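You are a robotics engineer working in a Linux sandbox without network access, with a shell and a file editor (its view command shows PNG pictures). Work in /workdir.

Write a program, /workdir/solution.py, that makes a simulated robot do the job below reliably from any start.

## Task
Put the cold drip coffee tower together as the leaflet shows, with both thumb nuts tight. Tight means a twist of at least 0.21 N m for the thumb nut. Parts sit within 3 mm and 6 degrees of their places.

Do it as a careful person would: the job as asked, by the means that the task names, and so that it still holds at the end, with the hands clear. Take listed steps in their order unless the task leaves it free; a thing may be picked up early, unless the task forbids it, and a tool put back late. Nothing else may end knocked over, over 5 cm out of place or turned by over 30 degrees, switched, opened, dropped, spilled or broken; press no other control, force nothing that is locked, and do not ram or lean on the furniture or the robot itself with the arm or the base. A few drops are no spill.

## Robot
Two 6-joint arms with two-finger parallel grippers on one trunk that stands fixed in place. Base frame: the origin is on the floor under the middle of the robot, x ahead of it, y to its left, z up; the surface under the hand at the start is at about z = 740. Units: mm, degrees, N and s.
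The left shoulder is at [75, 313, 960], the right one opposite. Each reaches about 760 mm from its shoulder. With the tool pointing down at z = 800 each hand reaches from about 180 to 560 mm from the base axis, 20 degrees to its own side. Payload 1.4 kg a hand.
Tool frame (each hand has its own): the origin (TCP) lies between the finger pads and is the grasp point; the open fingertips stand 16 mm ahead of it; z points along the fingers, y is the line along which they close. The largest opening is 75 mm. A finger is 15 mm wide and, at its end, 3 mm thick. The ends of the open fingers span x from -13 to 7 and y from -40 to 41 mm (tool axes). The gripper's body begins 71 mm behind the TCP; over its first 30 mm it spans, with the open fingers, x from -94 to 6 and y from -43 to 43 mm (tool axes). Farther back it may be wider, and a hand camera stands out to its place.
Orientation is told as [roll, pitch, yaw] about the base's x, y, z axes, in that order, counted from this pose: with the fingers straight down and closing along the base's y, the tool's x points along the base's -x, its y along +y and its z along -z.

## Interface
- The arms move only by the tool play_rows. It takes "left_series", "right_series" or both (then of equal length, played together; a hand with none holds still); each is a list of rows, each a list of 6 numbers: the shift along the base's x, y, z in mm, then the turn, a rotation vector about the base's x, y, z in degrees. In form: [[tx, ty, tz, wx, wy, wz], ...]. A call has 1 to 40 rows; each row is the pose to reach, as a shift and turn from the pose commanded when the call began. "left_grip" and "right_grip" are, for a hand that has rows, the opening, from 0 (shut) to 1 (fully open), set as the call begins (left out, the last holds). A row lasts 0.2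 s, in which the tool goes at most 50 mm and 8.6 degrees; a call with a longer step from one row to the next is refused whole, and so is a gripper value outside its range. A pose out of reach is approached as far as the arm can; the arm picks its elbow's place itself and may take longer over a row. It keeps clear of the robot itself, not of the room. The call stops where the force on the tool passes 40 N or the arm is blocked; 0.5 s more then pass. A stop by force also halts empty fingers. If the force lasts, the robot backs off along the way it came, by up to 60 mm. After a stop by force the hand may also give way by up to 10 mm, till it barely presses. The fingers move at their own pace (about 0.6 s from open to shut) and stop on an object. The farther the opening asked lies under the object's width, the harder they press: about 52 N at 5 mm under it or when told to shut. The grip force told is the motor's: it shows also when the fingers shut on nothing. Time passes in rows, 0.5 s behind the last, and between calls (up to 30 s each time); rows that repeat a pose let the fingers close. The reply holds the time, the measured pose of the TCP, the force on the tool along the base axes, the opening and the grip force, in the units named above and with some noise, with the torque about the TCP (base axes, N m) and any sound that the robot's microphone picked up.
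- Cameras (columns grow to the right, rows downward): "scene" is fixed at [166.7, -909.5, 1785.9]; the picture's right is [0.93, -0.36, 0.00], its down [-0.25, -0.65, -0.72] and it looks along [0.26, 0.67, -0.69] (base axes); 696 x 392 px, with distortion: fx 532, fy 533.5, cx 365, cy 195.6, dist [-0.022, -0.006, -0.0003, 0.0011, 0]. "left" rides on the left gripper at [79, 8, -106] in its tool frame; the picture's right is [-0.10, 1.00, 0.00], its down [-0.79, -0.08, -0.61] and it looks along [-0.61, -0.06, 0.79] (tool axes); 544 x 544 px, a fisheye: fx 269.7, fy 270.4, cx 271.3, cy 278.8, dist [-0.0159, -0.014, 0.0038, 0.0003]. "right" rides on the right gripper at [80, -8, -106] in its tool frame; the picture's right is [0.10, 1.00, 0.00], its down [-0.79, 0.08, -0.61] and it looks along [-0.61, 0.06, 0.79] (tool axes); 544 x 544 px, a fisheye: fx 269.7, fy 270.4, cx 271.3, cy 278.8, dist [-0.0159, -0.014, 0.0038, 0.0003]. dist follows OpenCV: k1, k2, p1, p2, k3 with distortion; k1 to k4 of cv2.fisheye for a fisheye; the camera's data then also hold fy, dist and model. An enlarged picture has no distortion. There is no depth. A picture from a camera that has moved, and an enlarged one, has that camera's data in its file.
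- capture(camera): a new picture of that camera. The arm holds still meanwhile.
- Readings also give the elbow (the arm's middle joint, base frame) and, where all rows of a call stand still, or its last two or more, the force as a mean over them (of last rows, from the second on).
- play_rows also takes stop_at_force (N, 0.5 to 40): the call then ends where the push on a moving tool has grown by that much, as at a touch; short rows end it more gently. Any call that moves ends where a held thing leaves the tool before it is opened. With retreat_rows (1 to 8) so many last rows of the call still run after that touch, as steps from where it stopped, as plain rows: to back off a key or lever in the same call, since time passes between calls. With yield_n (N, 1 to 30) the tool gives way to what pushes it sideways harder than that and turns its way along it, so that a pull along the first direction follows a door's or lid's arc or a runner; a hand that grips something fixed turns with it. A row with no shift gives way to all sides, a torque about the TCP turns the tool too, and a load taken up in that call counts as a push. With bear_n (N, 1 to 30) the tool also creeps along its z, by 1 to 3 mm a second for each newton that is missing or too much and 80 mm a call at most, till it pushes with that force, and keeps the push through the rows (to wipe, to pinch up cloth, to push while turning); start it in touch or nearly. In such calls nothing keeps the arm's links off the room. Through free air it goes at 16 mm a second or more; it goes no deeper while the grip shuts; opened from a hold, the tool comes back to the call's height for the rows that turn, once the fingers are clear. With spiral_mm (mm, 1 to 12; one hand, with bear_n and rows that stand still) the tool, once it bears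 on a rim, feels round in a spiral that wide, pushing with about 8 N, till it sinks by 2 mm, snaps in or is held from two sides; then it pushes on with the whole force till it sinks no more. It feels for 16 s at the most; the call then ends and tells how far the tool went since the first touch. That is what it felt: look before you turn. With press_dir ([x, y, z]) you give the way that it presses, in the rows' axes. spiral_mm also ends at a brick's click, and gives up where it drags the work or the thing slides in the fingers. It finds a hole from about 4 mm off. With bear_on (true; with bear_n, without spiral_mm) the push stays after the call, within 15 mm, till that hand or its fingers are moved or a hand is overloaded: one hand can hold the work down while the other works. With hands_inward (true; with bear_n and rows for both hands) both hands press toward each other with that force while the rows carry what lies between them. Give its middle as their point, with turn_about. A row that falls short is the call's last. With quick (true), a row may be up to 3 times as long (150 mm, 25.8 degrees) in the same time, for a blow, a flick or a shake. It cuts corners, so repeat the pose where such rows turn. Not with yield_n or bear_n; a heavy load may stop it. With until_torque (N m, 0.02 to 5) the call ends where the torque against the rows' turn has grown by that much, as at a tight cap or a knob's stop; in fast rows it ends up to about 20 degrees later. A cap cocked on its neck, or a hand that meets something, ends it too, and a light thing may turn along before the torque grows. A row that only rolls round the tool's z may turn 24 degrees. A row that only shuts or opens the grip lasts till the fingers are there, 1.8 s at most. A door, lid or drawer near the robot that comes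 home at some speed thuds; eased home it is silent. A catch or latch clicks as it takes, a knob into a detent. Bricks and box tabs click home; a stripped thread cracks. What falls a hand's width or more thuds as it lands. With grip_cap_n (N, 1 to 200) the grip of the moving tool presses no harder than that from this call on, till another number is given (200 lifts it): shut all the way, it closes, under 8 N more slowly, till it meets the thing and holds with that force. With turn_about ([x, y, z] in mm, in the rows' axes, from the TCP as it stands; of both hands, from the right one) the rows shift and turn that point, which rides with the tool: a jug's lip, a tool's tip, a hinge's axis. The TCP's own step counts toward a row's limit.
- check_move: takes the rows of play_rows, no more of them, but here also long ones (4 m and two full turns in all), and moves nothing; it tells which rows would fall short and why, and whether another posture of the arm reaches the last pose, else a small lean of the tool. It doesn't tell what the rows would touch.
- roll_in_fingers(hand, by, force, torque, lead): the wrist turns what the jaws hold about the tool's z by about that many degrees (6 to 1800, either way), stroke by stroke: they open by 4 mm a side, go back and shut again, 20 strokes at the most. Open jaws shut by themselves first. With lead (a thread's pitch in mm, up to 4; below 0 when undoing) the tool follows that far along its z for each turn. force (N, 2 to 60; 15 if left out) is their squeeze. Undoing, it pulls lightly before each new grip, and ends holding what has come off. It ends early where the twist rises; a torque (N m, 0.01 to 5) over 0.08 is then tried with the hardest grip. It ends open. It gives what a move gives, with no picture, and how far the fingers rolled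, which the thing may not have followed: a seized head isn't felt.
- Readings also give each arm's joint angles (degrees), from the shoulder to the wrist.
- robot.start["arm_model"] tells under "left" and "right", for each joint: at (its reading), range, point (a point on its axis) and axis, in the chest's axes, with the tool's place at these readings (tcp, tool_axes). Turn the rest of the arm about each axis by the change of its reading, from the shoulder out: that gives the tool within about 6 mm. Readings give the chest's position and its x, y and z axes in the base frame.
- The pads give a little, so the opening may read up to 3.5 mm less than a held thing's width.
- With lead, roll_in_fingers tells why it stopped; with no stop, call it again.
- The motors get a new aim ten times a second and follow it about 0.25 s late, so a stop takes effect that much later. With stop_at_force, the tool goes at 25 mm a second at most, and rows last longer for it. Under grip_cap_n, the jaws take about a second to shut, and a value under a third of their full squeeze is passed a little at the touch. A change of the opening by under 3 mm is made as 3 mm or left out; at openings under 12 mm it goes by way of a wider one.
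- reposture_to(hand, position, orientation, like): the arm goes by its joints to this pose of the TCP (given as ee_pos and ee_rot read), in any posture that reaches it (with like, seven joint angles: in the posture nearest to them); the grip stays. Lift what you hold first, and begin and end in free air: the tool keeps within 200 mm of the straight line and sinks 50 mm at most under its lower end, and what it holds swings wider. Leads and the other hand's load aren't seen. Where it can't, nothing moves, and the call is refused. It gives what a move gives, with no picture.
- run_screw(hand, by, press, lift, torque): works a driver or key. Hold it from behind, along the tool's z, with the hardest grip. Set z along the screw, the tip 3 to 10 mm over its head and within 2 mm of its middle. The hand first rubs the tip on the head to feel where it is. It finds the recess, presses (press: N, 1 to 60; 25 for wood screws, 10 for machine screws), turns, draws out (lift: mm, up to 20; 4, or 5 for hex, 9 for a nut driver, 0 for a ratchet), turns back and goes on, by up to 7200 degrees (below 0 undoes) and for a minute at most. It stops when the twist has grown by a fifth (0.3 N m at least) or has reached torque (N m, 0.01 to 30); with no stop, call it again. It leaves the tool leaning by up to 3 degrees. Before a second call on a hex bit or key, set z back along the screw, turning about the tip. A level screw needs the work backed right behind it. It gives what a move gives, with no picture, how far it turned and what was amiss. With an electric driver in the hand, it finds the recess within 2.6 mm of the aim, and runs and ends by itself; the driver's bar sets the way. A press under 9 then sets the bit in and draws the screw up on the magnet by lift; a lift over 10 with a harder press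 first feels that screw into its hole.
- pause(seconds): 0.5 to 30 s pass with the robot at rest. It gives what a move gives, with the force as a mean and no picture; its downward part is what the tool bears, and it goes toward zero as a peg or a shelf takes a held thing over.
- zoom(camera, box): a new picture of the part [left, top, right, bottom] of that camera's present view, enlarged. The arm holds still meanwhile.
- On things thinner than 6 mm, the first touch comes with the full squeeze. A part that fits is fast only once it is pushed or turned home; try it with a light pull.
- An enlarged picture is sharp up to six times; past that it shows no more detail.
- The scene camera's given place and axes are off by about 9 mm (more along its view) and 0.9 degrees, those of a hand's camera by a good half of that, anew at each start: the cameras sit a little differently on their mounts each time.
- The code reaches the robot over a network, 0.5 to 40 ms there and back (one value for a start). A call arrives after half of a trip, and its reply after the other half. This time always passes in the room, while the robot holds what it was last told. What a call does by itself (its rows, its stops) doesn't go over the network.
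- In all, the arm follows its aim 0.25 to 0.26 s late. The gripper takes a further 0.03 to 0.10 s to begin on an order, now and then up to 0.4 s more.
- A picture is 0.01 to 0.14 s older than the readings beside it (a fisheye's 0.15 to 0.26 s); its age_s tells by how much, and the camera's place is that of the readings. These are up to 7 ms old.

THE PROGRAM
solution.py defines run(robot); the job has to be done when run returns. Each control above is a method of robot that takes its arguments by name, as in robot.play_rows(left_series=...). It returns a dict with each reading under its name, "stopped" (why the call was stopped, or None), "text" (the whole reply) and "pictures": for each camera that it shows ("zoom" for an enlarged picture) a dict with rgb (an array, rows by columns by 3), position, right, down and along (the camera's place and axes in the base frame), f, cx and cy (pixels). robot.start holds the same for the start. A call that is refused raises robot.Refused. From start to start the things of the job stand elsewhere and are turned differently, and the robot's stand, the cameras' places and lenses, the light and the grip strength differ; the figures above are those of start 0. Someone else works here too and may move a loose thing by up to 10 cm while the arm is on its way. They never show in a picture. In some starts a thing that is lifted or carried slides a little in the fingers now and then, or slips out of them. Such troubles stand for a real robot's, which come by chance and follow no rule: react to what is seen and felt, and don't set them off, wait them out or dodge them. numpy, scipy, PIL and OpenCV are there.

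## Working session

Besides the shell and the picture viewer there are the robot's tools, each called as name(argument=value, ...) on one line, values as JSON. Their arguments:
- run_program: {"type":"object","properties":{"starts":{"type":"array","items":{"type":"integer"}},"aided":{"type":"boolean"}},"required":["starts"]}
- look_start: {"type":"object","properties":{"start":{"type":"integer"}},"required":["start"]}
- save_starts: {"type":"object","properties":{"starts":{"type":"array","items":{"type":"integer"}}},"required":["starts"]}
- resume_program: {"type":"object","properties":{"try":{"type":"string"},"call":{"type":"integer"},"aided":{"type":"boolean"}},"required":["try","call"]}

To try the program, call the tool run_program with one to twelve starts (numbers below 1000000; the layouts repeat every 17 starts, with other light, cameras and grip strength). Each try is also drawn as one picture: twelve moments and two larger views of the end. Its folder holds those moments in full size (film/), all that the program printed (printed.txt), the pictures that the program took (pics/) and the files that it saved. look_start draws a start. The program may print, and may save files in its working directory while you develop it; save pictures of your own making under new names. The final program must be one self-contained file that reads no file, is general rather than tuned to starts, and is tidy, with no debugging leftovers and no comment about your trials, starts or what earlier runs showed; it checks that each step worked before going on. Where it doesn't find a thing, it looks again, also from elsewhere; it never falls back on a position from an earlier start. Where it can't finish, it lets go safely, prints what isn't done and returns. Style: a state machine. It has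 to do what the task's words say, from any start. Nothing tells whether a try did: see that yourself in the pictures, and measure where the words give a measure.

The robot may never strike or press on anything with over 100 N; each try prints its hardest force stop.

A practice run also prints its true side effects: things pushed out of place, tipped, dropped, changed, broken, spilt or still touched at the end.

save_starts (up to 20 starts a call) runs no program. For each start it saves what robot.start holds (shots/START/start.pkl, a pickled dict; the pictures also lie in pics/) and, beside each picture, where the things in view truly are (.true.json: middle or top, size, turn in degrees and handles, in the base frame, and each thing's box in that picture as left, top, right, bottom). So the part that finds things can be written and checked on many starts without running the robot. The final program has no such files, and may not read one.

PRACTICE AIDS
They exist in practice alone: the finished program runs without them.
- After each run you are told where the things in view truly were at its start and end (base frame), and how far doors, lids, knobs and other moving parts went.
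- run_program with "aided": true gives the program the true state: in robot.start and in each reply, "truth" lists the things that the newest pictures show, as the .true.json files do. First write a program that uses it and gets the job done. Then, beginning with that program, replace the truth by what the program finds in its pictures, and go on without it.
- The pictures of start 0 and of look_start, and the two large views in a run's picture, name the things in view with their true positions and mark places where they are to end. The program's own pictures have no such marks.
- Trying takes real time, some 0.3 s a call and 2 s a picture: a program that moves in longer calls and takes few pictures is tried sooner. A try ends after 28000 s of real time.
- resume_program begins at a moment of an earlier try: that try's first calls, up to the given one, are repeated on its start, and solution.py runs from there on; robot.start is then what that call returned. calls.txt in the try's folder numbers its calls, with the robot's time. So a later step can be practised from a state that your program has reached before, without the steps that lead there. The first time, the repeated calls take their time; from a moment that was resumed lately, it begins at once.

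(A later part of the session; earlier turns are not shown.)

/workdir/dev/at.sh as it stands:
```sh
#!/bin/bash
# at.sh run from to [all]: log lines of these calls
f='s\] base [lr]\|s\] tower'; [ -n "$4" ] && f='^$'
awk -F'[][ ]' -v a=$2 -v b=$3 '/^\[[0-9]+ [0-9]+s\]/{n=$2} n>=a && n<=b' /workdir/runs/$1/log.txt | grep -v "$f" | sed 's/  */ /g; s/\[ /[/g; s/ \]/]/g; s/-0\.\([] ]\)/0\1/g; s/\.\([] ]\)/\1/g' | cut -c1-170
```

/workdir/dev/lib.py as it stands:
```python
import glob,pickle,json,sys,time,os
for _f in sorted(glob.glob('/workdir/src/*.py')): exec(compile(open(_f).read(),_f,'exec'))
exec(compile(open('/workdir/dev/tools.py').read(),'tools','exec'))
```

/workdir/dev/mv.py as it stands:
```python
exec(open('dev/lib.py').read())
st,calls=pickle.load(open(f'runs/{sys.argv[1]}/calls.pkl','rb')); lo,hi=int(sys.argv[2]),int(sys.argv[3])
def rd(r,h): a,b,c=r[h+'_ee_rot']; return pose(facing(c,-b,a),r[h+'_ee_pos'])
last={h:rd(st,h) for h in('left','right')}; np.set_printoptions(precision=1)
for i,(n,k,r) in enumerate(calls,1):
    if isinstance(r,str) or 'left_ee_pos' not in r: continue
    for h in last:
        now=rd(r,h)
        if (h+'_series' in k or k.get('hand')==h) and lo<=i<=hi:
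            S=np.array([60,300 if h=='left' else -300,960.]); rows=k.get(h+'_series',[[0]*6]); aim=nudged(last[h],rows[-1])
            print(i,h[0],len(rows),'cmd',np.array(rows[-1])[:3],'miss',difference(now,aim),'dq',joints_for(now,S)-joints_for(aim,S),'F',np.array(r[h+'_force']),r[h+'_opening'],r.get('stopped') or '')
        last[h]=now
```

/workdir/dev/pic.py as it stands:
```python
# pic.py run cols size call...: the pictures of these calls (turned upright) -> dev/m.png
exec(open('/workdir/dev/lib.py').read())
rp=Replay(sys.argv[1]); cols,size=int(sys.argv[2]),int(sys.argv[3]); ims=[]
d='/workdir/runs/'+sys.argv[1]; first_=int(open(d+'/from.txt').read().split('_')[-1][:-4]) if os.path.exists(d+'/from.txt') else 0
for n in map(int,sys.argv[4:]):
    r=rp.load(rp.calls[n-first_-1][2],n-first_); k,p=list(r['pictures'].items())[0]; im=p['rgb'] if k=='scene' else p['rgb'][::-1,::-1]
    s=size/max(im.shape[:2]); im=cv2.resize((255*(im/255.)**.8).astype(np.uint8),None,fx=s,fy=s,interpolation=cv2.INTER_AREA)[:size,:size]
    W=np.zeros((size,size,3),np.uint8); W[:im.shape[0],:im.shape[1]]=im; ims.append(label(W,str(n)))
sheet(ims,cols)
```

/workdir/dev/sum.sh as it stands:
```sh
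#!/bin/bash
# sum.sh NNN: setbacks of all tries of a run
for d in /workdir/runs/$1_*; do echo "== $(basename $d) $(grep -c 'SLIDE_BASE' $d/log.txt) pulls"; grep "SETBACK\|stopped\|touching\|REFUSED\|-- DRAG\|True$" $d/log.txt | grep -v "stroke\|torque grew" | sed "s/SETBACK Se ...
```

```bash
cd /workdir; bash dev/sum.sh 045 2>&1 | cut -c1-150 | head -60; bash dev/at.sh 045_start64 170 520 | grep -v -- '-- \| down \|support' | cut -c1-150 | head -70
```

```text
== 045_start55 3 pulls
[118 34s] move thumb nut 15.82 [361.9 -28.8 749.] 0.3 to [400. -399. 740.] 0.0 True
[900 758s] stopped play_rows stopped in row 1 (left hand): the force on the tool passed its limit at 40 N (the readings are from a
[900 758s] 'the left hand was stopped') 
[914 762s] 'the tower is not where it was') 
== 045_start58 4 pulls
[117 33s] move sieve 15.7 [434.3 -141.3 765.7] 17.25 to [394. -408. 740.] 0.0 True
[904 718s] -- DRAG
[914 731s] touching [-6.9 -0.8 -11.2 0.5 1.8 -0.6] [-1.9 -0.3 -2.1 0.1 0.5 -0.1]
[1534 1603s] 'the tank is not where it was') 
== 045_start64 2 pulls
[264 212s] touching [-13.4 7.8 -30.1 5.8 8.1 -2.6] [-12.9 7.6 -29.7 5.6 7.9 -2.9]
[266 217s] touching [-15.4 19.3 -23.9 3. 5.3 2.3] [-15.3 19.2 -23.4 3. 5.2 2.3]
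[270 222s] 'the fingers have missed the sleeve') 
[618 496s] 'the filter cup is not where it was') 
[1276 1157s] 'the thumb nut is not where it was') 
[1514 1538s] move tank 27.46 [620.8 -75.2 768.1] 90.2 to [485.5 -57. 768.] 90.0 True
[1603 1619s] 'the lid is not where it was') 
== 045_start71 3 pulls
[492 424s] stopped play_rows stopped in row 7 (right hand): the held thing left the tool; the commanded pose is now the measured o
[492 424s] 'the filter cup has slipped out of the fingers') 
[877 702s] stopped play_rows stopped in row 4 (right hand): the held thing left the tool; the commanded pose is now the measured o
[877 702s] 'the thumb nut has slipped out of the fingers') 
[1185 1134s] move thumb nut 51.53 [608.7 69.1 753.8] 89.44 to [409. 399. 753.8] 90.0 True
[1207 1181s] move thumb nut 27.0 [400. 399. 753.8] 90.0 to [400. 401.3 742.4] 15.0 True
== 045_start73 3 pulls
[118 29s] move thumb nut 16.46 [383.9 134.7 757.5] 1.55 to [400. 399. 740.] 0.0 True
[251 221s] 'the carafe is not where it was') 
[556 468s] move filter cup 31.23 [640.4 -456.8 768.7] 69.33 to [472. -69.1 756.9] 70.0 True
[589 538s] 'the filter cup is not where it was') 
[945 779s] 'the fingers have missed the shelf') 
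[1276 1255s] stopped play_rows stopped in row 6 (right hand): the held thing left the tool; the commanded pose is now the measured
[1276 1255s] 'the thumb nut has slipped out of the fingers') 
== 045_start76 4 pulls
[230 199s] 'the carafe is not where it was') 
[624 491s] move filter cup 30.37 [340.1 -327.5 768.3] 70.49 to [484. -149. 756.9] 70.0 True
[929 745s] -- DRAG
[1304 1258s] move thumb nut 22.91 [576.6 -329.4 758.] 1.02 to [460. -99. 740.] 0.0 True
[1564 1701s] move tank 27.96 [700. -369.8 775.3] 64.53 to [292. -354. 768.] 90.0 True
[176 146s] search base left 0.64
[184 152s] search base right 0.62
[189 157s] move carafe 6.14 [510.9 -228.4 781.3] 0.14 to [319.8 6.9 762] 0.0 False
[193 160s] take carafe right pitch 10.0 0.69 1.0 [-1.7 0.9 1.8 0.4 -0.6 -0.7] [8.4 51 72.3 48.3 -0.3 -5]
[196 164s] arrived [-0.1 -1.1 0 0.1 -0.1 0]
[197 166s] gripped 54.3 [-0.2 -0.2 -1.4 -0.1 0 -0.2]
[212 177s] held [0.69, 0.62] [0.76, 0.67] [2.2 0 -1.7 -1.2 -0.4] [-1.6 0.1 1.4] [-0.2 4 0.8] 54.3
[212 177s] line up [-4.3 2.8 -16 1.1 -0.7 0]
[227 183s] held [0.68, 0.7] [0.78, 0.48] [-0.6 -0.1 -0.7 -0.1 0.8] [-1 0 2.1] [-0.9 4 0.3] 54.3
[227 183s] line up [1.4 0.5 1.4 -0.1 -1.1 0]
[241 188s] held [0.69, 0.7] [0.77, 0.48] [-0.1 -0.1 0.2 -0.1 -0.1] [-0.9 0 1.9] [-1 4 0.2] 54.3
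[241 188s] line up [-0.5 -0.2 -0.8 -0.1 0 0]
[247 196s] seated [0.6 -0.1 -0.8] [0.3 -0.3 -2.9 0 0 -0.1] [0.4 0.7 2.1]
[249 198s] let go [1 3.1 5.8 0.5 -0.6 0.2]
[259 198s] over [0.7, 0.69] [0.94, 0.5] [-1.4 1.1 1.7 0 -0.1] [-0.4 3.4 0.9 -1.6 -0.4]
[259 198s] check carafe 0.7 [1 0.3 0.2] 0.15
[259 198s] move sleeve 7.79 [423.3 -364.4 791.4] 0.11 to [311.8 -62.7 762] 0.0 False
[263 210s] take sleeve right pitch 72.0 0.76 1.0 [-1.8 -4.7 -3 6.5 -3.3 1] [-28.9 27.9 153.3 -62 -48.6 -22.6]
[264 212s] touching [-13.4 7.8 -30.1 5.8 8.1 -2.6] [-12.9 7.6 -29.7 5.6 7.9 -2.9]
[266 217s] touching [-15.4 19.3 -23.9 3 5.3 2.3] [-15.3 19.2 -23.4 3 5.2 2.3]
[267 218s] arrived [-15.6 21.7 -21.7 2.2 4.1 3.6]
[268 219s] gripped 53.8 [0.1 0 0 0 0 0.1]
[270 222s] SETBACK Setback('the fingers have missed the sleeve') 
[294 234s] again sleeve 0.84 [415.8 -272.3 787.8] 179.96
[294 234s] found sleeve 0.77 [411.3 -342.2 793.1] 178.99
[294 234s] move sleeve 9.05 [411.3 -342.2 793.1] 1.01 to [311.8 -62.7 762] 0.0 False
[298 241s] take sleeve right pitch 70.0 0.88 1.0 [1 -2.4 -1.5 1.1 -2.5 2.8] [-27.9 21.1 154.5 -48.7 -51 -29.6]
[301 246s] arrived [-0.2 -0.7 0.1 -0.2 0.4 -0.1]
[302 247s] gripped 17.9 [1.3 -0.9 0.4 0 -0.1 -0.1]
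[317 258s] held [0.89, 0.82] [0.76, 0.87] [0.8 -1.4 -4.3 -2.2 0.3] [0.2 0.8 0.7] [-1.7 1.2 -0.7] 17.9
[317 258s] line up [-4.4 2.7 -12.6 2.2 -0.4 0]
[330 262s] held [0.91, 0.79] [0.76, 0.86] [0.5 3.5 1.9 -0.2 -0.3] [-0.4 -4.2 -1] [-0.2 0.5 0.7] 17.6
[330 262s] line up [-0.3 1 0.6 0.7 0.3 0]
[341 264s] held [0.9, 0.82] [0.76, 0.86] [-0.7 -2.7 -2 0.2 0.5] [0 -1.5 0.8] [-0.9 0.5 -0.7] 17.6
[341 264s] line up [-0.1 -2.2 -1.7 -0.6 -0.1 0]
[353 266s] held [0.91, 0.78] [0.76, 0.86] [0.5 2.1 1.7 -0.3 -0.3] [-0.4 -4 -0.9] [-0.1 0.3 0.6] 17.6
[353 266s] line up [-0.1 3.1 2.7 0.8 0.1 0]
[368 272s] held [0.9, 0.82] [0.76, 0.86] [-0.3 -2.3 -0.8 0.3 0.1] [-0.2 -2.3 -0.2] [-1.5 1.4 0.2] 17.6
[368 272s] line up [0 -0.1 -0.3 -0.2 0 0]
[374 288s] stirred [4.9 -4.6 -0.2] [-3 -2.3 -6.5 -0.8 1.4 -0.3]
[377 299s] stirred [4.8 -4.5 -0.3] [-2.7 -2.3 -6.2 -0.8 1.5 -0.2]
[380 311s] stirred [0.8 2.3 -8] [1 -0.3 0.9 0.1 -0.9 0]
[387 322s] seated [4.3 1.8 140] [0.2 1.4 2.8 0.2 -0.6 0.3] [1 -0.3 -0.7]
[389 325s] let go [-0.4 -0.1 2 0.2 -0.6 0.3]
[399 325s] over [0.77, 0.81] [0.49, 0.86] [1.2 0 -0.8 2.3 -0.5] [-0.3 -1.1 -0.4 0.5 0.5]
[399 325s] check sleeve 0.81 [-2.1 -1.1 -1.4] 0.14
[399 325s] move sleeve 7.75 [401.9 201.5 791.4] 0.14 to [323.3 77.3 762] 0.0 False
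[403 332s] take sleeve left pitch 72.0 0.71 1.0 [-6 1.3 -8 -0.2 -1.7 -1.9] [-36.4 25.2 158.9 -71.3 -48.3 -22]
[405 336s] arrived [-0.1 -0.3 0.2 -0.2 0.1 -0.1]
[406 337s] gripped 18.8 [0.1 0 -0.1 0 0 0.1]
[422 348s] held [0.85, 0.8] [0.69, 0.75] [-0.8 2.5 0.3 2.1 0.9] [0 0.2 0.2] [-0.1 -0.1 0] 18.8
[422 348s] line up [0.2 -1.8 -16 -2.2 -1.6 0]
[437 355s] held [0.85, 0.84] [0.69, 0.66] [-0.5 1.8 -0.7 -0.1 0.2] [0.1 -1 0.5] [0.1 0.1 -0.1] 18.8
[437 355s] line up [-0.3 -1.3 1 -0.2 0 0]
[452 360s] held [0.86, 0.86] [0.69, 0.72] [0.4 -3.2 0.8 -0.1 0] [-0.3 2.5 -0.3] [0.5 0.4 -0.1] 18.8
[452 360s] line up [0.5 1.8 -0.1 0 0.2 0]
[467 366s] held [0.86, 0.81] [0.69, 0.7] [-0.2 1 -0.1 0.3 0] [-0.2 1.4 -0.2] [0.5 0.4 0] 18.8
[467 366s] line up [-1.3 -1.2 -0.2 -0.5 0.1 0]
[481 370s] held [0.86, 0.79] [0.69, 0.7] [-0.1 0 -0.2 0 0.1] [-0.2 1.8 -0.2] [0.3 0.2 -0.1] 18.8
[481 370s] line up [0.8 0.5 -1 -0.1 -0.1 0]
[500 401s] seated [-0.6 -0.8 -1.6] [0 -0.1 -2.6 0.6 0.1 0.3] [-0.7 3 2.9]
[502 404s] let go [-0.1 0.1 1 0.1 0 -0.1]
[512 404s] over [0.86, 0.74] [0.95, 0.89] [0.5 1.6 0.2 -1 -0.2] [-0.7 -0.4 2.3 0.3 -0.6]
[512 404s] check sleeve 0.86 [0.7 -0.5 0.5] 0.16
[512 404s] move shelf 4.13 [500.2 218.7 754.4] 0.2 to [317.6 6.5 848] 0.0 False
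[516 410s] take shelf left pitch 22.0 0.81 1.0 [-4.1 -1.3 0 -0.8 0 -0.7] [-12.1 39.7 101.5 12.8 -2.5 -6.3]
[518 413s] arrived [0.1 -0.1 0.5 -0.1 0.1 0]
[519 420s] gripped 26.6 [0.2 -0.5 0.4 -0.1 0.1 -0.1]
```

View /workdir/runs/045_start64/film.png

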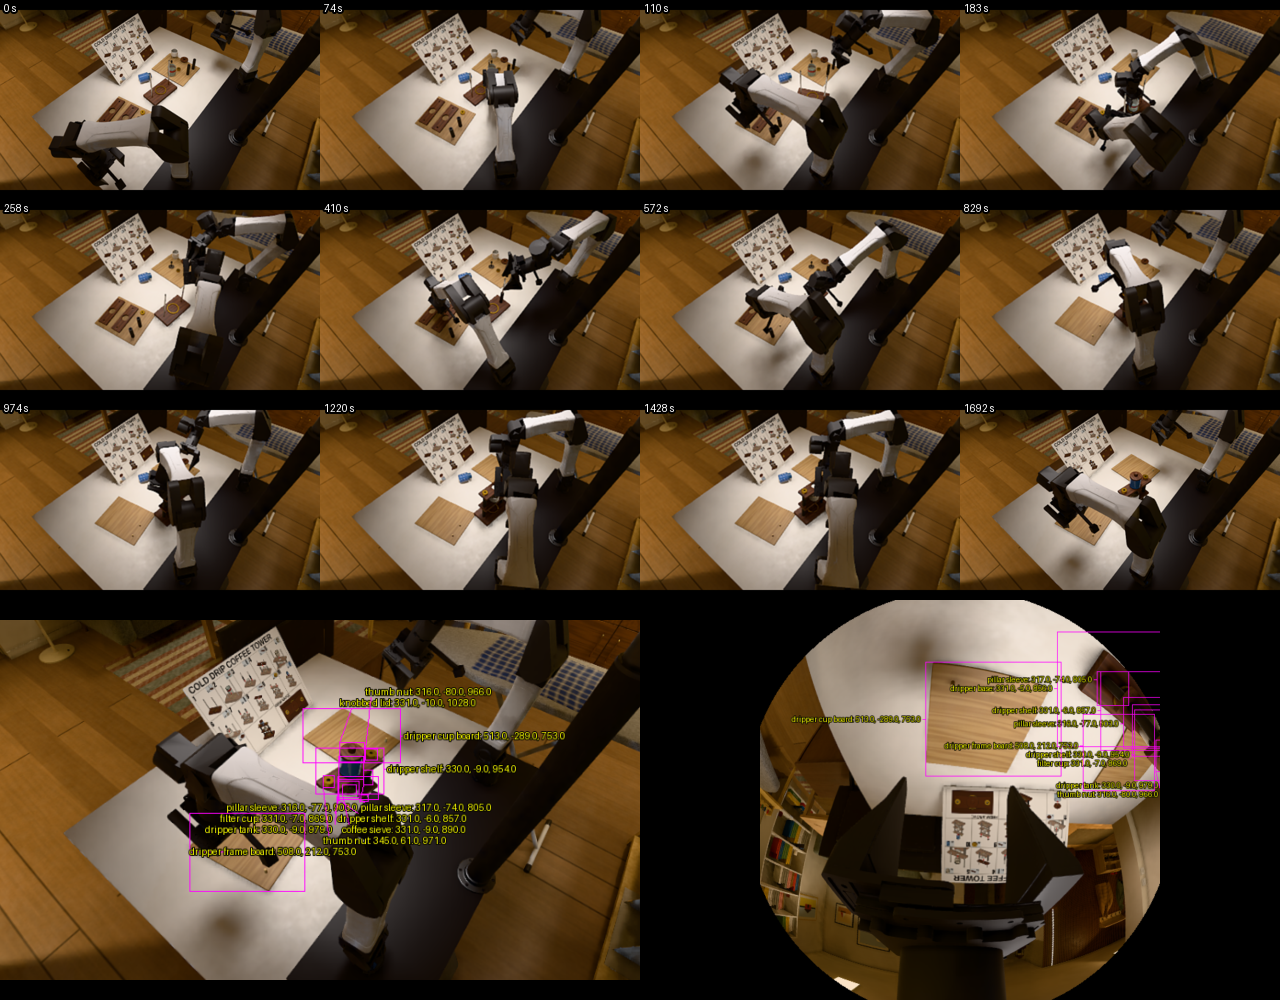

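```bash
cd /workdir && export OMP_NUM_THREADS=1 OPENBLAS_NUM_THREADS=1; sed -n 247,263p runs/045_start64/calls.txt | tr '\n' ';'; echo; python3 dev/mv.py 045_start64 247 270 2>&1 | cut -c1-170; python3 dev/pic.py 045_start64 3 400 250 254 262; sed -n '/^def bones/,$p' src/50_room.py
```

```text
247 195.6 s play_rows;248 196.7 s play_rows;249 198.4 s play_rows;250 198.5 s capture;251 198.6 s zoom;252 198.6 s zoom;253 198.6 s zoom;254 198.7 s capture;255 198.8 s zoom;256 198.8 s zoom;257 198.8 s zoom;258 199.0 s zoom;259 199.1 s zoom;260 204.1 s check_move;261 209.8 s play_rows;262 209.8 s capture;263 209.9 s zoom;
247 r 2 cmd [0.3 0.7 0.4] miss [-0.6 -0.4 -0.4 -0.3  0.3  0.2] dq [ 0.   0.2 -0.3  0.4 -0.1 -0.2] F [0.4 0.7 2.1] 54.3 
248 r 2 cmd [0. 0. 0.] miss [-1.6 -1.7 -5.  -0.2  0.2 -0.1] dq [-0.   0.3  0.8 -0.8 -0.   0.1] F [-1.3 -1.1  0.7] 75.0 
249 r 6 cmd [-9.5 -0.7 36.4] miss [ 1.  -1.7 -3.8 -0.3  0.3 -0.1] dq [-0.3  0.6 -0.  -0.1 -0.  -0.1] F [-0.2 -0.3 -0.8] 75.0 
261 r 26 cmd [  69.1 -382.4   -1.1] miss [ 8.6  3.6 20.  -0.8 -4.1  2.8] dq [ 0.4 -2.  -0.7 -1.3 -2.9  0.4] F [-1.   2.1  4. ] 53.8 
264 r 10 cmd [ -2.9  -8.3 -43.6] miss [13.3 -7.6 30.1 -5.7 -7.8  2.9] dq [-0.3 -2.6 -1.  -4.6 -3.2 -1.7] F [-2.4  0.3 13.4] 53.8 
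265 r 8 cmd [14.  -8.3 32.8] miss [-16.1   8.1 -31.2   5.2   7.9  -2.6] dq [ 0.   0.8  2.4  7.   2.8 -0.9] F [0.3 0.3 3.6] 53.8 
266 r 8 cmd [ 19.1  23.2 -38. ] miss [ 15.4 -19.3  23.9  -3.   -5.3  -2.3] dq [-1.  -1.5 -1.4 -4.4  1.1  1.4] F [-4.2 -2.3 10.3] 53.8 
267 r 6 cmd [ 16.  -19.8  26.8] miss [-15.5  15.8 -26.7   4.1   6.3   0.9] dq [ 0.6  0.7  2.   5.1 -0.2 -0.4] F [-1.  -0.3  1.9] 53.8 
268 r 2 cmd [0. 0. 0.] miss [0.  0.  0.  0.  0.  0.1] dq [-0.  -0.  -0.1  0.1 -0.1 -0.1] F [0.3 0.2 2. ] 53.8 
269 r 2 cmd [0. 0. 0.] miss [0. 0. 0. 0. 0. 0.] dq [0. 0. 0. 0. 0. 0.] F [-0.7  0.   1.9] 53.8 
270 r 7 cmd [-40.3 -16.   20.8] miss [ -6.4   2.2 -17.9   2.    4.1  -1.5] dq [ 0.2  1.1  0.3  3.8  2.1 -0.9] F [ 1.  -0.6 -1.8] 53.8 
def bones(joints, stand):
    """The ends of the arm's links, and of the motor that stands out in front of the wrist."""
    points, axes = links(joints, stand)
    return [*zip(points, points[1:]), (points[3], points[3] - 70 * axes[..., 0])]


def true_bones(arm, joints):
    return bones(joints + arm.errors[OFFSET], arm.stand + arm.errors[STAND])


def arm_balls(arm, tool):
    """Balls, as rows of centre and radius, that outline an arm with its hand at this pose."""
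    limbs = true_bones(arm, arm.solve(tool)) + [apply(tool, [[-44, 0, -166], [-44, 0, -60]])]
    points = np.vstack([np.linspace(*ends, 9) for ends in limbs])
    corners = apply(tool, hand_corners(arm.opening, arm.held))
    return np.vstack([np.insert(points, 3, LINK_RADIUS, 1), np.insert(corners, 3, 0, 1)])


def hand_corners(opening, load):
    """Points, in the tool's axes, that outline a hand and what it holds."""
    return np.vstack(hand_pieces(round(opening))
                     + ([apply(load.in_hand, load.shape.skin[::3])] if load else []))


def between_arms(arm, tool):
    """How near an arm with its hand at this pose comes to the other one."""
    own, other = arm_balls(arm, tool), arm_balls(arm.twin, arm.twin.tool)
    return (norm(own[:, None, :3] - other[:, :3]) - own[:, 3:] - other[:, 3]).min()


def depth(points):
    """How far back the points are, counted along the table to a wall that leans like the leaflet."""
    return points[..., 0] - 0.65 * (points[..., 2] - TABLE)


def from_stand(points):
    """How far points are from the beam that carries the arms."""
    x, z = points[..., 0], points[..., 2]
    return np.hypot((x - STAND_FRONT).clip(0), np.maximum(z - STAND_TOP, STAND_BOTTOM - z).clip(0))


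class Space:
    """The room as one arm meets it, with its fingers so far open and with what it holds."""

    WEIGHTS = np.array([8, 8, 6, 4, 3, 2.0])

    def __init__(self, room, arm, opening, skip=(), alone=False):
        self.room, self.arm, self.load = room, arm, None if arm.held in skip else arm.held
        self.corners = hand_corners(opening, self.load)
        self.planes, self.firsts = hand_planes(round(opening))
        self.corners = self.corners[self.corners[:, 2] < 0] if skip else self.corners
        self.wall = max([BACK_OF_TABLE] + [depth(thing.middle) + thing.shape.radius + 30
                                           for thing in skip])
        other = arm.twin
        balls = np.vstack([np.r_[other.stand, LINK_RADIUS][None]]
                          + [arm_balls(other, tool) + [0, 0, 0, BETWEEN_ARMS]
                             for tool in ([] if alone else [other.tool, *other.claims])])
        self.points = np.vstack([balls[:, :3]] + [apply(thing.pose, thing.shape.skin)
                                                  for thing in room.standing(skip)])
        self.radii = np.pad(balls[:, 3], (0, len(self.points) - len(balls)))
        self.sparse = np.r_[:len(balls), len(balls):len(self.points):3]

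    def from_body(self, joints):
        """What is left of the distance that the robot keeps between a hand and itself."""
        stand = self.arm.stand
        corners, limbs = apply(tool_pose(joints, stand), self.corners), bones(joints, stand)
        upper_arm = np.linspace(*limbs[0], 6, axis=1)
        return np.min([from_stand(corners).min(1) - 22, corners[..., 0].min(1) - 70,
                       norm(corners[:, :, None] - upper_arm[:, None]).min((1, 2)) - 60]
                      + [from_stand(end) - LINK_RADIUS for _, end in limbs[1:]], 0)

    def gaps(self, joints):
        """For each row of joints, how near arm, hand and load come to anything (40 at most)."""
        tools, points, radii = self.arm.true_pose(joints), self.points, self.radii
        corners = apply(tools, self.corners)
        gaps = (corners[..., 2] - self.room.floor(corners)).min(1).clip(None, 40)
        gaps = np.min([gaps, self.from_body(joints), self.wall - depth(corners).max(1)], 0)
        for start, end in true_bones(self.arm, joints):
            away = segment_distance(points[self.sparse], start, end) - radii[self.sparse] - LINK_RADIUS
            gaps = np.minimum(gaps, away.min(1))
        for i, tool in enumerate(tools):
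            near = norm(points - apply(tool, [-10, 0, -70])) < (235 if self.load else 190) + radii
            if gaps[i] > -5 and near.any():
                own = apply(inverse(tool), points[near])
                away = np.maximum.reduceat(self.planes[:, :3] @ own.T + self.planes[:, 3:],
                                           self.firsts).min(0)
                if self.load:
                    in_load = apply(inverse(self.load.in_hand), own)
                    away = np.minimum(away, self.load.shape.distance(in_load))
                gaps[i] = min(gaps[i], (away - radii[near]).min())
        return gaps

    def length(self, a, b):
        return norm((a - b) * self.WEIGHTS)

    def leg(self, a, b):
        return np.linspace(a, b, int(self.length(a, b) / 12) + 2)[1:]

    def stops_near(self, joints, round_):
        """Places to try on the way: at first up and back from here, later anywhere nearby."""
        random, tool = self.room.random, self.arm.true_pose(joints)
        if round_ == 0:
            stops = self.arm.solve(np.array([raised(drawn_back(tool, back), up) for back, up in
                                             grid([0, 25, 60], [0, 30, 80, 150, 230])[1:]]))
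        else:
            stops = joints + random.normal(0, 1, (12, 6)) * random.uniform(15, 130) / self.WEIGHTS
        return stops[(joint_room(stops) > min(10, joint_room(joints))) & (stops[:, 2] > min(55, joints[2]))]

    def route(self, goal):
        """A dense run of joint readings from the arm's place to the goal, or None."""
        ends = apply(self.arm.true_pose(np.array([self.arm.joints, goal])), self.corners)
        self.wall = max(self.wall, depth(ends).max() + 18)
        for margin, rounds in ((16, 5), (10, 10), (5, 30)):
            path = self.search(goal, margin, rounds)
            if path is not None:
                return path
        return None

    def search(self, goal, margin, rounds):
        """Grows two trees of free legs, one from each end, till a free leg joins them."""
        ends = np.array([self.arm.joints, goal])
        at_ends = self.gaps(ends)

        def clear(rows):
            wanted = np.min([gap - 1.5 + 0.06 * self.length(rows, end)
                             for gap, end in zip(at_ends, ends)], 0)
            return self.gaps(rows) >= np.minimum(wanted, margin)

        def free(a, b):
            return all(clear(self.leg(a, b)[::-step]).all() for step in (12, 4, 1))

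        def shortened(way):
            if len(way) == 1:
                return []
            reach = next(i for i in range(len(way) - 1, 0, -1) if i == 1 or free(way[0], way[i]))
            return [self.leg(way[0], way[reach])] + shortened(way[reach:])

        if free(*ends):
            return self.leg(*ends)
        trees, tried = ([[ends[0]]], [[ends[1]]]), set()
        for round_ in range(rounds):
            for tree in trees:
                way = tree[self.room.random.integers(len(tree))]
                stops = self.stops_near(way[-1], round_)
                tree += [way + [stop] for stop in stops if free(way[-1], stop)]
            wholes = {(i, j): np.array(a + b[::-1]) for i, a in enumerate(trees[0])
                      for j, b in enumerate(trees[1]) if (i, j) not in tried}
            for i, j in sorted(wholes, key=lambda k: self.length(wholes[k][1:], wholes[k][:-1]).sum())[:30]:
                tried.add((i, j))
                if free(trees[0][i][-1], trees[1][j][-1]):
                    return np.vstack(shortened(wholes[i, j]))
        return None
```

View /workdir/dev/m.png

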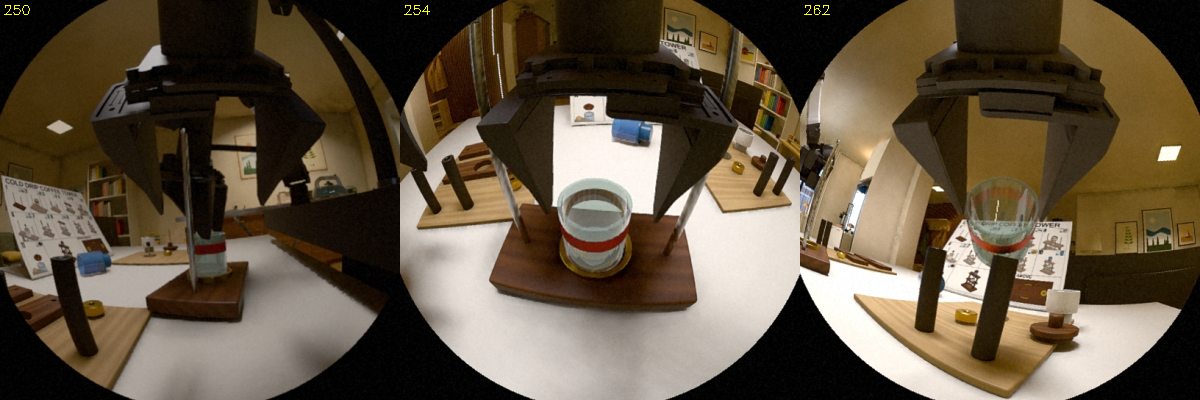

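```bash
cd /workdir && sed -n '/^class Arm/,/def slide/p' src/40_arm.py; sed -n '1,/^class Planner/p' src/55_grips.py
```

```text
class Arm:
    """One arm. Poses are where the tool truly is; the readings are corrected by self.errors."""

    def __init__(self, robot, name):
        self.robot, self.name, self.side = robot, name, 1 if name == "left" else -1
        self.stand = np.array([60.0, 300.0 * self.side, 960.0])
        self.errors = USUAL_ERRORS.copy()
        self.joints, self.slack = None, np.zeros(6)
        self.held, self.twin, self.squeezing = None, None, False
        self.claims = []  # poses that the hand is about to pass, for the other arm to keep clear of
        self.read(robot.start)
        self.aim = self.reading
        self.mount = inverse(self.reading) @ Picture(robot.start["pictures"][name]).told

    def note(self, reading):
        """Keeps a reading of the tool's pose, and which way each joint took up its play last."""
        joints = joints_for(reading, self.stand)
        if self.joints is not None:
            self.slack = np.clip(self.slack + (joints - self.joints) / 0.15, -1, 1)
        self.reading, self.joints = reading, joints

    def read(self, reply):
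        roll, pitch, yaw = reply[self.name + "_ee_rot"]
        self.note(pose(facing(yaw, -pitch, roll), reply[self.name + "_ee_pos"]))
        self.opening = reply[self.name + "_opening"]
        self.force, self.moment = (np.array(reply[self.name + key]) for key in ("_force", "_moment"))
        self.stopped = reply.get("stopped") or f"{self.name} hand out of reach" in reply["text"]
        return reply

    def joint_errors(self, joints, slack, errors):
        points, _ = links(joints, np.zeros(3))
        levers = np.stack([norm((points[3] - p)[..., :2]) for p in points[:3]], -1)
        sag = errors[..., SAG] * (levers / [300, 250, 74] - 1)
        return errors[..., OFFSET] + errors[..., PLAY] * slack + sag @ np.eye(6)[1:4]

    def true_pose(self, joints, slack=0.0, errors=None):
        errors = self.errors if errors is None else errors
        return tool_pose(joints + self.joint_errors(joints, slack, errors),
                         self.stand + errors[..., STAND])

    def true_mount(self, errors=None):
        return nudged(self.mount, (self.errors if errors is None else errors)[..., MOUNT])

    def solve(self, tool, slack=0.0):
        """The joint readings at which the tool truly has this pose."""
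        joints = joints_for(tool, self.stand + self.errors[STAND])
        return joints - self.joint_errors(joints, slack, self.errors)

    @property
    def tool(self):
        return self.true_pose(self.joints, self.slack)

    @property
    def lag(self):
        """How far the command lies beyond the tool: the soft joints' answer to a load or a touch."""
        return difference(self.aim, self.reading)

    @property
    def has_hold(self):
        return -7 < self.opening - self.held.grip.width < 6

    def rows_to(self, aims):
        """The rows for these poses. Their turns go on smoothly past half a turn."""
        rows = difference(aims, self.aim)
        for before, row in zip(rows[:, 3:], rows[1:, 3:]):
            if norm(row - before) > 200:
                row -= 360 * unit(row)
        return rows.round(3)

    def play(self, aims, opening=None, **options):
        """Commands these poses, one a row. Tells whether the call ran to its end.

        A stop is a setback unless the options ask for one.
        """
        if opening is not None:
            options[self.name + "_grip"] = float(np.clip(opening / FULL_OPENING, 0, 1))
            self.squeezing = opening == 0
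        for done in range(0, len(aims), 40):
            rows = self.rows_to(aims[done:done + 40])
            self.read(self.robot.play_rows(**{self.name + "_series": rows.tolist()}, **options))
            self.aim = self.reading if self.stopped else nudged(self.aim, rows[-1])
            if self.held and not self.has_hold:
                raise Setback(f"the {self.held.shape.name} has slipped out of the fingers")
            if self.stopped and "until_torque" in options:
                return False
            if self.stopped:
                raise Setback(f"the {self.name} hand was stopped")
            if norm(self.lag[:3]) > MOST_LAG:
                raise Setback(f"the {self.name} hand is held back")
        return True

    def may_play(self, aims):
        rows = self.rows_to(aims[::len(aims) // 40 + 1]).tolist()
        return "fall short" not in self.robot.check_move(**{self.name + "_series": rows})["text"]

    def follow(self, path, pace=1.0, lag=None, **options):
        return self.play(self.aims_along(path, pace, lag), **options)

    def aims_along(self, path, pace=1.0, lag=None):
        """The rows for a dense run of joint readings, keeping the lag or changing it to lag."""
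        path = np.vstack([self.joints, path])
        poses = tool_pose(path, self.stand)
        lags = np.hstack([np.tile(self.lag[:3], (len(path), 1)),
                          poses[:, :3, :3] @ (self.lag[3:] @ self.reading[:3, :3])])
        if lag is not None:
            lags += np.linspace(0, 1, len(path))[:, None] * (lag - lags)
        poses = nudged(poses, lags)
        steps = difference(poses[1:], poses[:-1])
        cost = np.max([norm(steps[:, :3]) / 42, norm(steps[:, 3:]) / 7.5,
                       np.abs(np.diff(path, axis=0)).max(1) / 9], 0)
        done = np.r_[0, np.cumsum(cost + 1e-6)] / pace
        count = int(done[-1] + 3) if done[-1] > 0.5 else 1
        speed = np.minimum(np.minimum(np.arange(count) + 1, count - np.arange(count)), 3)
        times = np.r_[np.cumsum(speed), speed.sum()] * done[-1] / speed.sum()
        at = np.interp(times, done, np.arange(len(path)))
        before = np.minimum(at.astype(int), len(path) - 2)
        return nudged(poses[before], steps[before] * (at - before)[:, None])

    def line(self, goal, start=None):
        """The joint readings along a straight way."""
        start = self.tool if start is None else start
        step = difference(goal, start)
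        count = int(max(norm(step[:3]) / 8, norm(step[3:]) / 3)) + 1
        poses = blend(start, goal, np.arange(1, count + 1) / count)
        moved = self.solve(poses) - self.solve(start)
        return self.solve(poses, np.clip(self.slack + moved / 0.15, -1, 1))

    def slide(self, goal, pace=0.5, **options):
# ----------------------------------------------------------------------------------------------
# Grips, and choosing one that suits both the place where a thing is and where it is to go.
# ----------------------------------------------------------------------------------------------

Grip = namedtuple("Grip", "name pose width opening retreat cost")
Goal = namedtuple("Goal", "pose lift arms grips cost then", defaults=(40.0, None, None, 0.0, None))
Move = namedtuple("Move", "cost arm grip take put goal")
HOOK_OPENING = 34.0


def grip_at(shape, point, course, pitch, width, cost, ahead=10.0, spare=22.0):
    """A grip with the shape's point between the pads, so far ahead of the tool's origin.

    Its retreat is the shift, in the tool's axes, that takes the open fingers clear of the thing.
    """
    tool = pose(facing(course, pitch), point) @ shift(0, 0, -ahead)
    x, y, z = apply(inverse(tool), shape.skin).T
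    between = (x > -25) & (x < 10) & (np.abs(y) < width / 2 + 1)
    return Grip((pitch, ahead, width), tool, width, min(width + spare, FULL_OPENING),
                UP * (z[between].min() - FINGER_TIP - 6), cost)


def grip_in_hole(course, pitch):
    """The fingertips spread in the middle hole of a shelf."""
    axes = facing(course, pitch)
    corners = np.array([[6, 0, FINGER_TIP], [-5, 0, FINGER_TIP]]) @ axes.T
    forward = hinge(course, 2)[:, 0]
    tool = pose(axes, -corners[0] + UP * 2.5
                + forward * np.interp(pitch, [0, 20, 45, 60], [-9, -4.5, 1.5, 6]))
    return Grip((course, pitch), tool, 26.5, 13.0, axes.T @ UP * 22, ((pitch - 17) / 14) ** 2)


def hook(course, pitch, roll):
    """The hand lies on its side, and its lower finger dips into the middle hole of a shelf."""
    axes = facing(course, pitch) @ hinge(roll, 2)
    corners = grid([-5, 6], np.array([-1, 1]) * (HOOK_OPENING / 2 + 3), [FINGER_TIP]) @ axes.T
    tool = pose(axes, -corners[corners[:, 2].argmin()] + UP * 3.5 - 4 * hinge(course, 2)[:, 0])
    return Grip((pitch, roll), tool, HOOK_OPENING, HOOK_OPENING, axes.T @ UP * 20, pitch / 5)


def grips_across(shape, height, width, pitches, best, ahead=10.0, cost=0.0):
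    """Grips across a round thing, without those in which it would touch the hand's body."""
    grips = [grip_at(shape, UP * height, 0, pitch, width, cost + min(abs(pitch - best) / 30, 2), ahead)
             for pitch in pitches]
    return [grip for grip in grips if apply(inverse(grip.pose), shape.skin)[:, 2].min() > -41
            or shape is SLEEVE]


GRIPS = {
    SLEEVE: (grips_across(SLEEVE, 68, 20, range(0, 81, 8), 56, 3)
             + grips_across(SLEEVE, 68, 20, np.r_[-120:-50:15, 40:121:10], 56, 11, 1.5)),
    CARAFE: (grips_across(CARAFE, 46, 56, range(-30, 61, 10), 30, 5)
             + grips_across(CARAFE, 32, 56, np.r_[-120:-40:15, 60:226:15], 30, 4)),
    CUP: (grips_across(CUP, 42, 52, range(-30, 111, 10), 35, 5)
          + grips_across(CUP, 38, 52, np.r_[-120:-40:15, 120:226:15], 35, 5)
          + grips_across(CUP, 7, 37, range(100, 131, 5), 35, 9, 2.0)),
    TANK: (grips_across(TANK, 56, 56, range(-30, 101, 10), 45, 5)
           + grips_across(TANK, 40, 56, np.r_[-120:-40:15, 105:226:15], 45, 6)
           + grips_across(TANK, 7, 37, range(120, 146, 5), 45, 9, 6.0)),
    SIEVE: (grips_across(SIEVE, 42, 14, range(-30, 61, 10), 30, 9)
            + grips_across(SIEVE, 40, 14, np.r_[-135:-40:15, 45:136:15], 30, 13, 1.0)),
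    LID: (grips_across(LID, 24, 18, range(-20, 71, 10), 45)
          + grips_across(LID, 9.5, 57.5, range(-165, 181, 15), 30, 11, 2.0)),
    NUT: (grips_across(NUT, 11, 27.5, [10, 25, 40, -35, -20, -5, 46, 55], 25)
          + grips_across(NUT, 9, 27.5, range(75, 316, 15), 15, 12)),
    SHELF: [grip_in_hole(*row) for row in grid(range(0, 180, 15), [12, 22, 30, 36, 42, 46])],
}

# The tilts at which a thing may be set down on its way, what that costs, and how it then rests.
RESTS = {
    SLEEVE: [(90, 1, 90), (0, 6, 0)],
    CARAFE: [(0, 0, 0), (15, 3, 0), (90, 3, 90), (105, 5, 90)],
    CUP: [(0, 0, 0), (70, 2, 70), (102, 5, 70)],
    TANK: [(0, 0, 0), (90, 3, 90)],
    SIEVE: [(0, 0, 0), (30, 3, 0), (109, 3, 109)],
    LID: [(0, 0, 0), (35, 3, 0), (70, 5, 0), (145, 3, 145)],
    NUT: [(0, 0, 0), (15, 2, 0), (90, 3, 90), (105, 5, 90)],
    SHELF: [(0, 0, 0)],
}


@lru_cache(maxsize=None)
def turns_of(shape):
    """The turns that leave a shape as it is."""
    turns = spin(np.arange(0, 360, 10 if shape.round else 180))
    if shape is SLEEVE:
        return np.vstack([turns, turns @ nudged(np.eye(4), [0, 0, 0, 180, 0, 0], shape.middle)])
    return turns


def looking(tool, grip):
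    """The pose from which the hand has a last look before it takes this grip."""
    return raised(drawn_back(tool @ shift(grip.retreat), 10), 15)


def on_table(shape, spot, axes):
    """The pose of a shape, turned to these axes, that touches the table with its middle over the spot."""
    return pose(axes, spot - axes @ shape.middle * [1, 1, 0] - UP * (shape.skin @ axes[2]).min())


def lying(shape, spot, course, tilt):
    return on_table(shape, spot, hinge(course, 2) @ hinge(tilt, 1))


def strain(joints):
    """Grows as the joints come near the ends of their ranges."""
    room = np.minimum(joints - JOINT_LOW, JOINT_HIGH - joints)
    crooked = ((joints[..., 4] / 70) ** 2 + (joints[..., 5] / 130) ** 2
               + (np.maximum(85 - joints[..., 2], 0) / 30) ** 2)
    return np.where(room.min(-1) > 1, (6 / (room.clip(0) + 3)).sum(-1) + crooked, np.inf)


class Planner:
```

```bash
cd /workdir && export OMP_NUM_THREADS=1 OPENBLAS_NUM_THREADS=1; bash dev/at.sh 045_start55 850 960 all | grep -v -- 'support\|base [lr]' | cut -c1-160 | head -60; python3 dev/mv.py 045_start55 893 903 | cut -c1-170; grep -h "let go" runs/04[45]*/log.txt | sed 's/.*let go \[//; s/\]//' | awk '{n=sqrt($1*$1+$2*$2+$3*$3); printf "%.0f ", n}' | tr ' ' '\n' | sort -n | uniq -c | tr '\n' ';'; grep -c rocked runs/04[45]*/log.txt | tr '\n' ' '
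```

```text
[850 679s] gripped 26.2 [1.5 1.2 0.2 0 -0.4 0.1]
[851 682s] -- LINE_UP
[861 696s] tower right 0.71 0.79 [1.5 -1.9 1 0.1 0.1 -0.6]
[865 696s] tower left 0.67 0.86 [-1.4 1.1 1 -0.3 -0.1 -0.1]
[867 696s] held [0.73, 0.75] [0.85, 0.83] [1 -0.7 -0.8 0.4 0.1] [-0.7 0.4 0.4] [-1 -1.1 0.2] 26.5
[867 696s] line up [-4.1 0.2 -17.1 -0.7 0.2 0.4]
[876 704s] tower right 0.71 0.68 [1 -1.3 1.1 0 0.2 -0.4]
[880 704s] tower left 0.66 0.66 [-0.9 1.1 0.7 -0.1 -0.1 0]
[882 704s] held [0.73, 0.82] [0.85, 0.83] [0.2 -0.1 -0.2 0.1 0.1] [-1 0.6 0.6] [-0.4 -0.4 0.1] 27.0
[882 704s] line up [0.4 0.3 1.7 -0.2 -0.3 0]
[882 704s] -- INSERT
[883 707s] down 3 [-0.6 0.7 3] [1.2 0.9 0.1 0.1 -0.1 0.3] [-3.5 4.5 -3.8] 27.0
[884 708s] down 0 [-0.4 -0.3 1.2] [0.7 1 -1.2 0.2 0 0.2] [-1.7 1.8 -1.7] 27.0
[885 709s] down -4 [0 -0.1 -2.2] [1.4 1.6 -1.9 0.1 0.3 0.4] [-0.3 -1.5 -0.3] 27.0
[886 710s] down -9 [0.7 0 -6.4] [0.8 0.4 -2.7 0.1 0.3 0.3] [0 -0.5 0.1] 27.2
[887 712s] down -14 [0.2 0 -8.4] [1 0.4 -5.7 0.3 0.9 0.4] [2.3 -1 2.4] 27.9
[888 714s] down -25 [0.1 -0.2 -10.7] [-0.4 -1 -14.2 0.7 1.1 0.6] [0.9 -0.4 5.5] 28.4
[889 715s] down -8.73 [0.4 0.3 -8.1] [0.6 -0.1 -0.6 -0.2 0.3 0.6] [-2.5 4.8 -3.7] 28.6
[890 724s] stirred [-0.4 0.7 -11] [1.4 0.4 -5.1 0.3 0.3 0.7]
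[891 727s] down -25 [-0.1 0.3 -11.8] [0.6 -0.4 -13.1 0.8 0.9 0.6] [-2.9 3.4 2.5] 28.6
[892 728s] down -9.83 [0.2 0.7 -9.3] [1.5 0.6 -0.6 -0.2 0.1 0.7] [4.3 -3.5 2.3] 28.6
[893 737s] stirred [1 -0.1 -14.6] [0.3 -0.9 -2.7 0 0.6 0.4]
[894 738s] down -25 [1.5 -0.5 -15.1] [0.5 -0.7 -10.1 0.1 1.2 0.6] [-0.7 0.6 4.4] 28.6
[895 741s] down -13.11 [0.5 1.1 -12] [1.2 -0.5 -1.2 -0.4 0.4 0.4] [3 -2.9 1] 28.6
[896 750s] stirred [0.6 0.6 -14.7] [-0.1 -1.9 -6 -0.2 0.8 0.2]
[897 754s] down -25 [1.4 -0.2 -15.6] [0.6 -0.8 -9.7 -0.2 1.3 0.3] [-5.1 3 -0.1] 28.7
[899 757s] seated [2 0.2 4.9] [0.5 -0.5 -3.4 0.3 0.7 0] [-3.4 3.3 0.8]
[900 758s] stopped play_rows stopped in row 1 (left hand): the force on the tool passed its limit at 40 N (the readings are from after the stop); the commanded 
[900 758s] SETBACK Setback('the left hand was stopped') 
[900 758s] -- RECOVER
[901 759s] -- CHOOSE
[901 759s] -- CHECK
[914 762s] tower right 0.26 0.78 [-25.6 0.6 -2.6 -1.1 -1.1 -11.6]
[914 762s] SETBACK Setback('the tower is not where it was') 
[914 762s] -- RECOVER
[915 764s] -- CHOOSE
[915 764s] -- FIND_BASE
[937 788s] -- CHOOSE
[937 788s] -- CHECK
[945 794s] tower right 0.67 0.64 [0.4 -1.4 1.3 0.9 -0.2 0.1]
[949 794s] tower left 0.59 0.66 [0.7 0 0.8 -0.2 0.1 -0.1]
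[951 794s] over [0.83, 0.83] [0.92, 0.89] [-0.1 0.7 0.1 -0.2 0.1] [0.3 -0.1 0.5 -0.1 0.2]
[951 794s] check shelf 0.83 [0.5 -0.1 0.1] 0.17
[951 794s] -- CHOOSE
[951 794s] -- TAKE
[951 794s] move thumb nut 6.18 [400 -399 749] 0.0 to [249 -33.7 958] 0.0 False
[955 799s] take thumb nut right pitch 25.0 0.7 1.0 [0 -3.5 -1.8 -0.4 1.2 7.6] [-13.5 24.5 131.5 -4.7 4.8 0.8]
[960 805s] arrived [-0.1 0.3 0.1 0 -0.1 0]
893 l 40 cmd [ 0.  0. -8.] miss [ 1.2  1.5  2.1 -0.2 -0.5  0.4] dq [ 0.2 -0.4  0.2 -0.2 -0.3 -0.1] F [-1.2 -0.1  0.5] 28.6 
894 l 4 cmd [-0.5 -0.3 -7.9] miss [-0.1 -0.2  7.4 -0.1 -0.6 -0.2] dq [-0.2 -0.6 -0.8  0.8 -0.4  0.2] F [-0.7  0.6  4.4] 28.6 
895 l 5 cmd [-0.8 -1.  12.5] miss [-0.7 -0.3 -8.8  0.5  0.8  0.2] dq [-0.   0.8  0.7 -0.5  0.1 -0.3] F [ 3.  -2.9  1. ] 28.6 
896 l 40 cmd [ 0.  0. -8.] miss [ 1.3  1.4  4.8 -0.2 -0.3  0.2] dq [ 0.2 -0.4 -0.4  0.5 -0.1  0.1] F [-0.9  1.2 -0.9] 28.7 
897 l 4 cmd [ 0.8  1.1 -4.6] miss [-0.7 -1.1  3.7 -0.  -0.5 -0.1] dq [-0.4 -0.3 -0.3  0.3 -0.4 -0. ] F [-5.1  3.  -0.1] 28.7 
898 l 4 cmd [-2.3  2.2 -6.7] miss [ 2.1 -2.2  6.7 -0.5 -1.2 -0.2] dq [-0.2 -0.5 -0.4 -0.3 -0.5  0.3] F [-2.8  0.   4.6] 28.7 
899 l 4 cmd [-1.   0.9  4. ] miss [ 0.5 -0.4 -3.6 -0.5  0.5  0.3] dq [ 0.3  0.2  0.5 -0.7  0.6 -0.4] F [-3.4  3.3  0.8] 28.7 
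900 l 2 cmd [0. 0. 0.] miss [ 3.2  3.7  3.3  0.7 -1.2  0.9] dq [ 0.1 -0.3 -0.1  0.1 -1.6 -0. ] F [ 1.3 -0.4 -0.8] 13.6 stopped in row 1 (left hand): the force on the tool
903 l 7 cmd [-54.2  37.2  48.2] miss [-1.8 -3.4 -3.7  0.3  1.2 -0.4] dq [-0.3  1.  -0.5  0.5  0.5 -0.4] F [ 0.3 -0.1  0.1] 13.3 
     11 1;     41 2;     36 3;     17 4;     21 5;     17 6;     10 7;      1 8;      1 9;      1 10;runs/044_start51/log.txt:0 runs/044_start54/log.txt:0 runs/044_start55/log.txt:0 runs/044_start56/log.txt:0 runs/044_start67/log.txt:0 runs/044_start84/log.txt:0 runs/045_start55/log.txt:0 runs/045_start58/log.txt:0 runs/045_start64/log.txt:0 runs/045_start71/log.txt:0 runs/045_start73/log.txt:0 runs/045_start76/log.txt:0 
```

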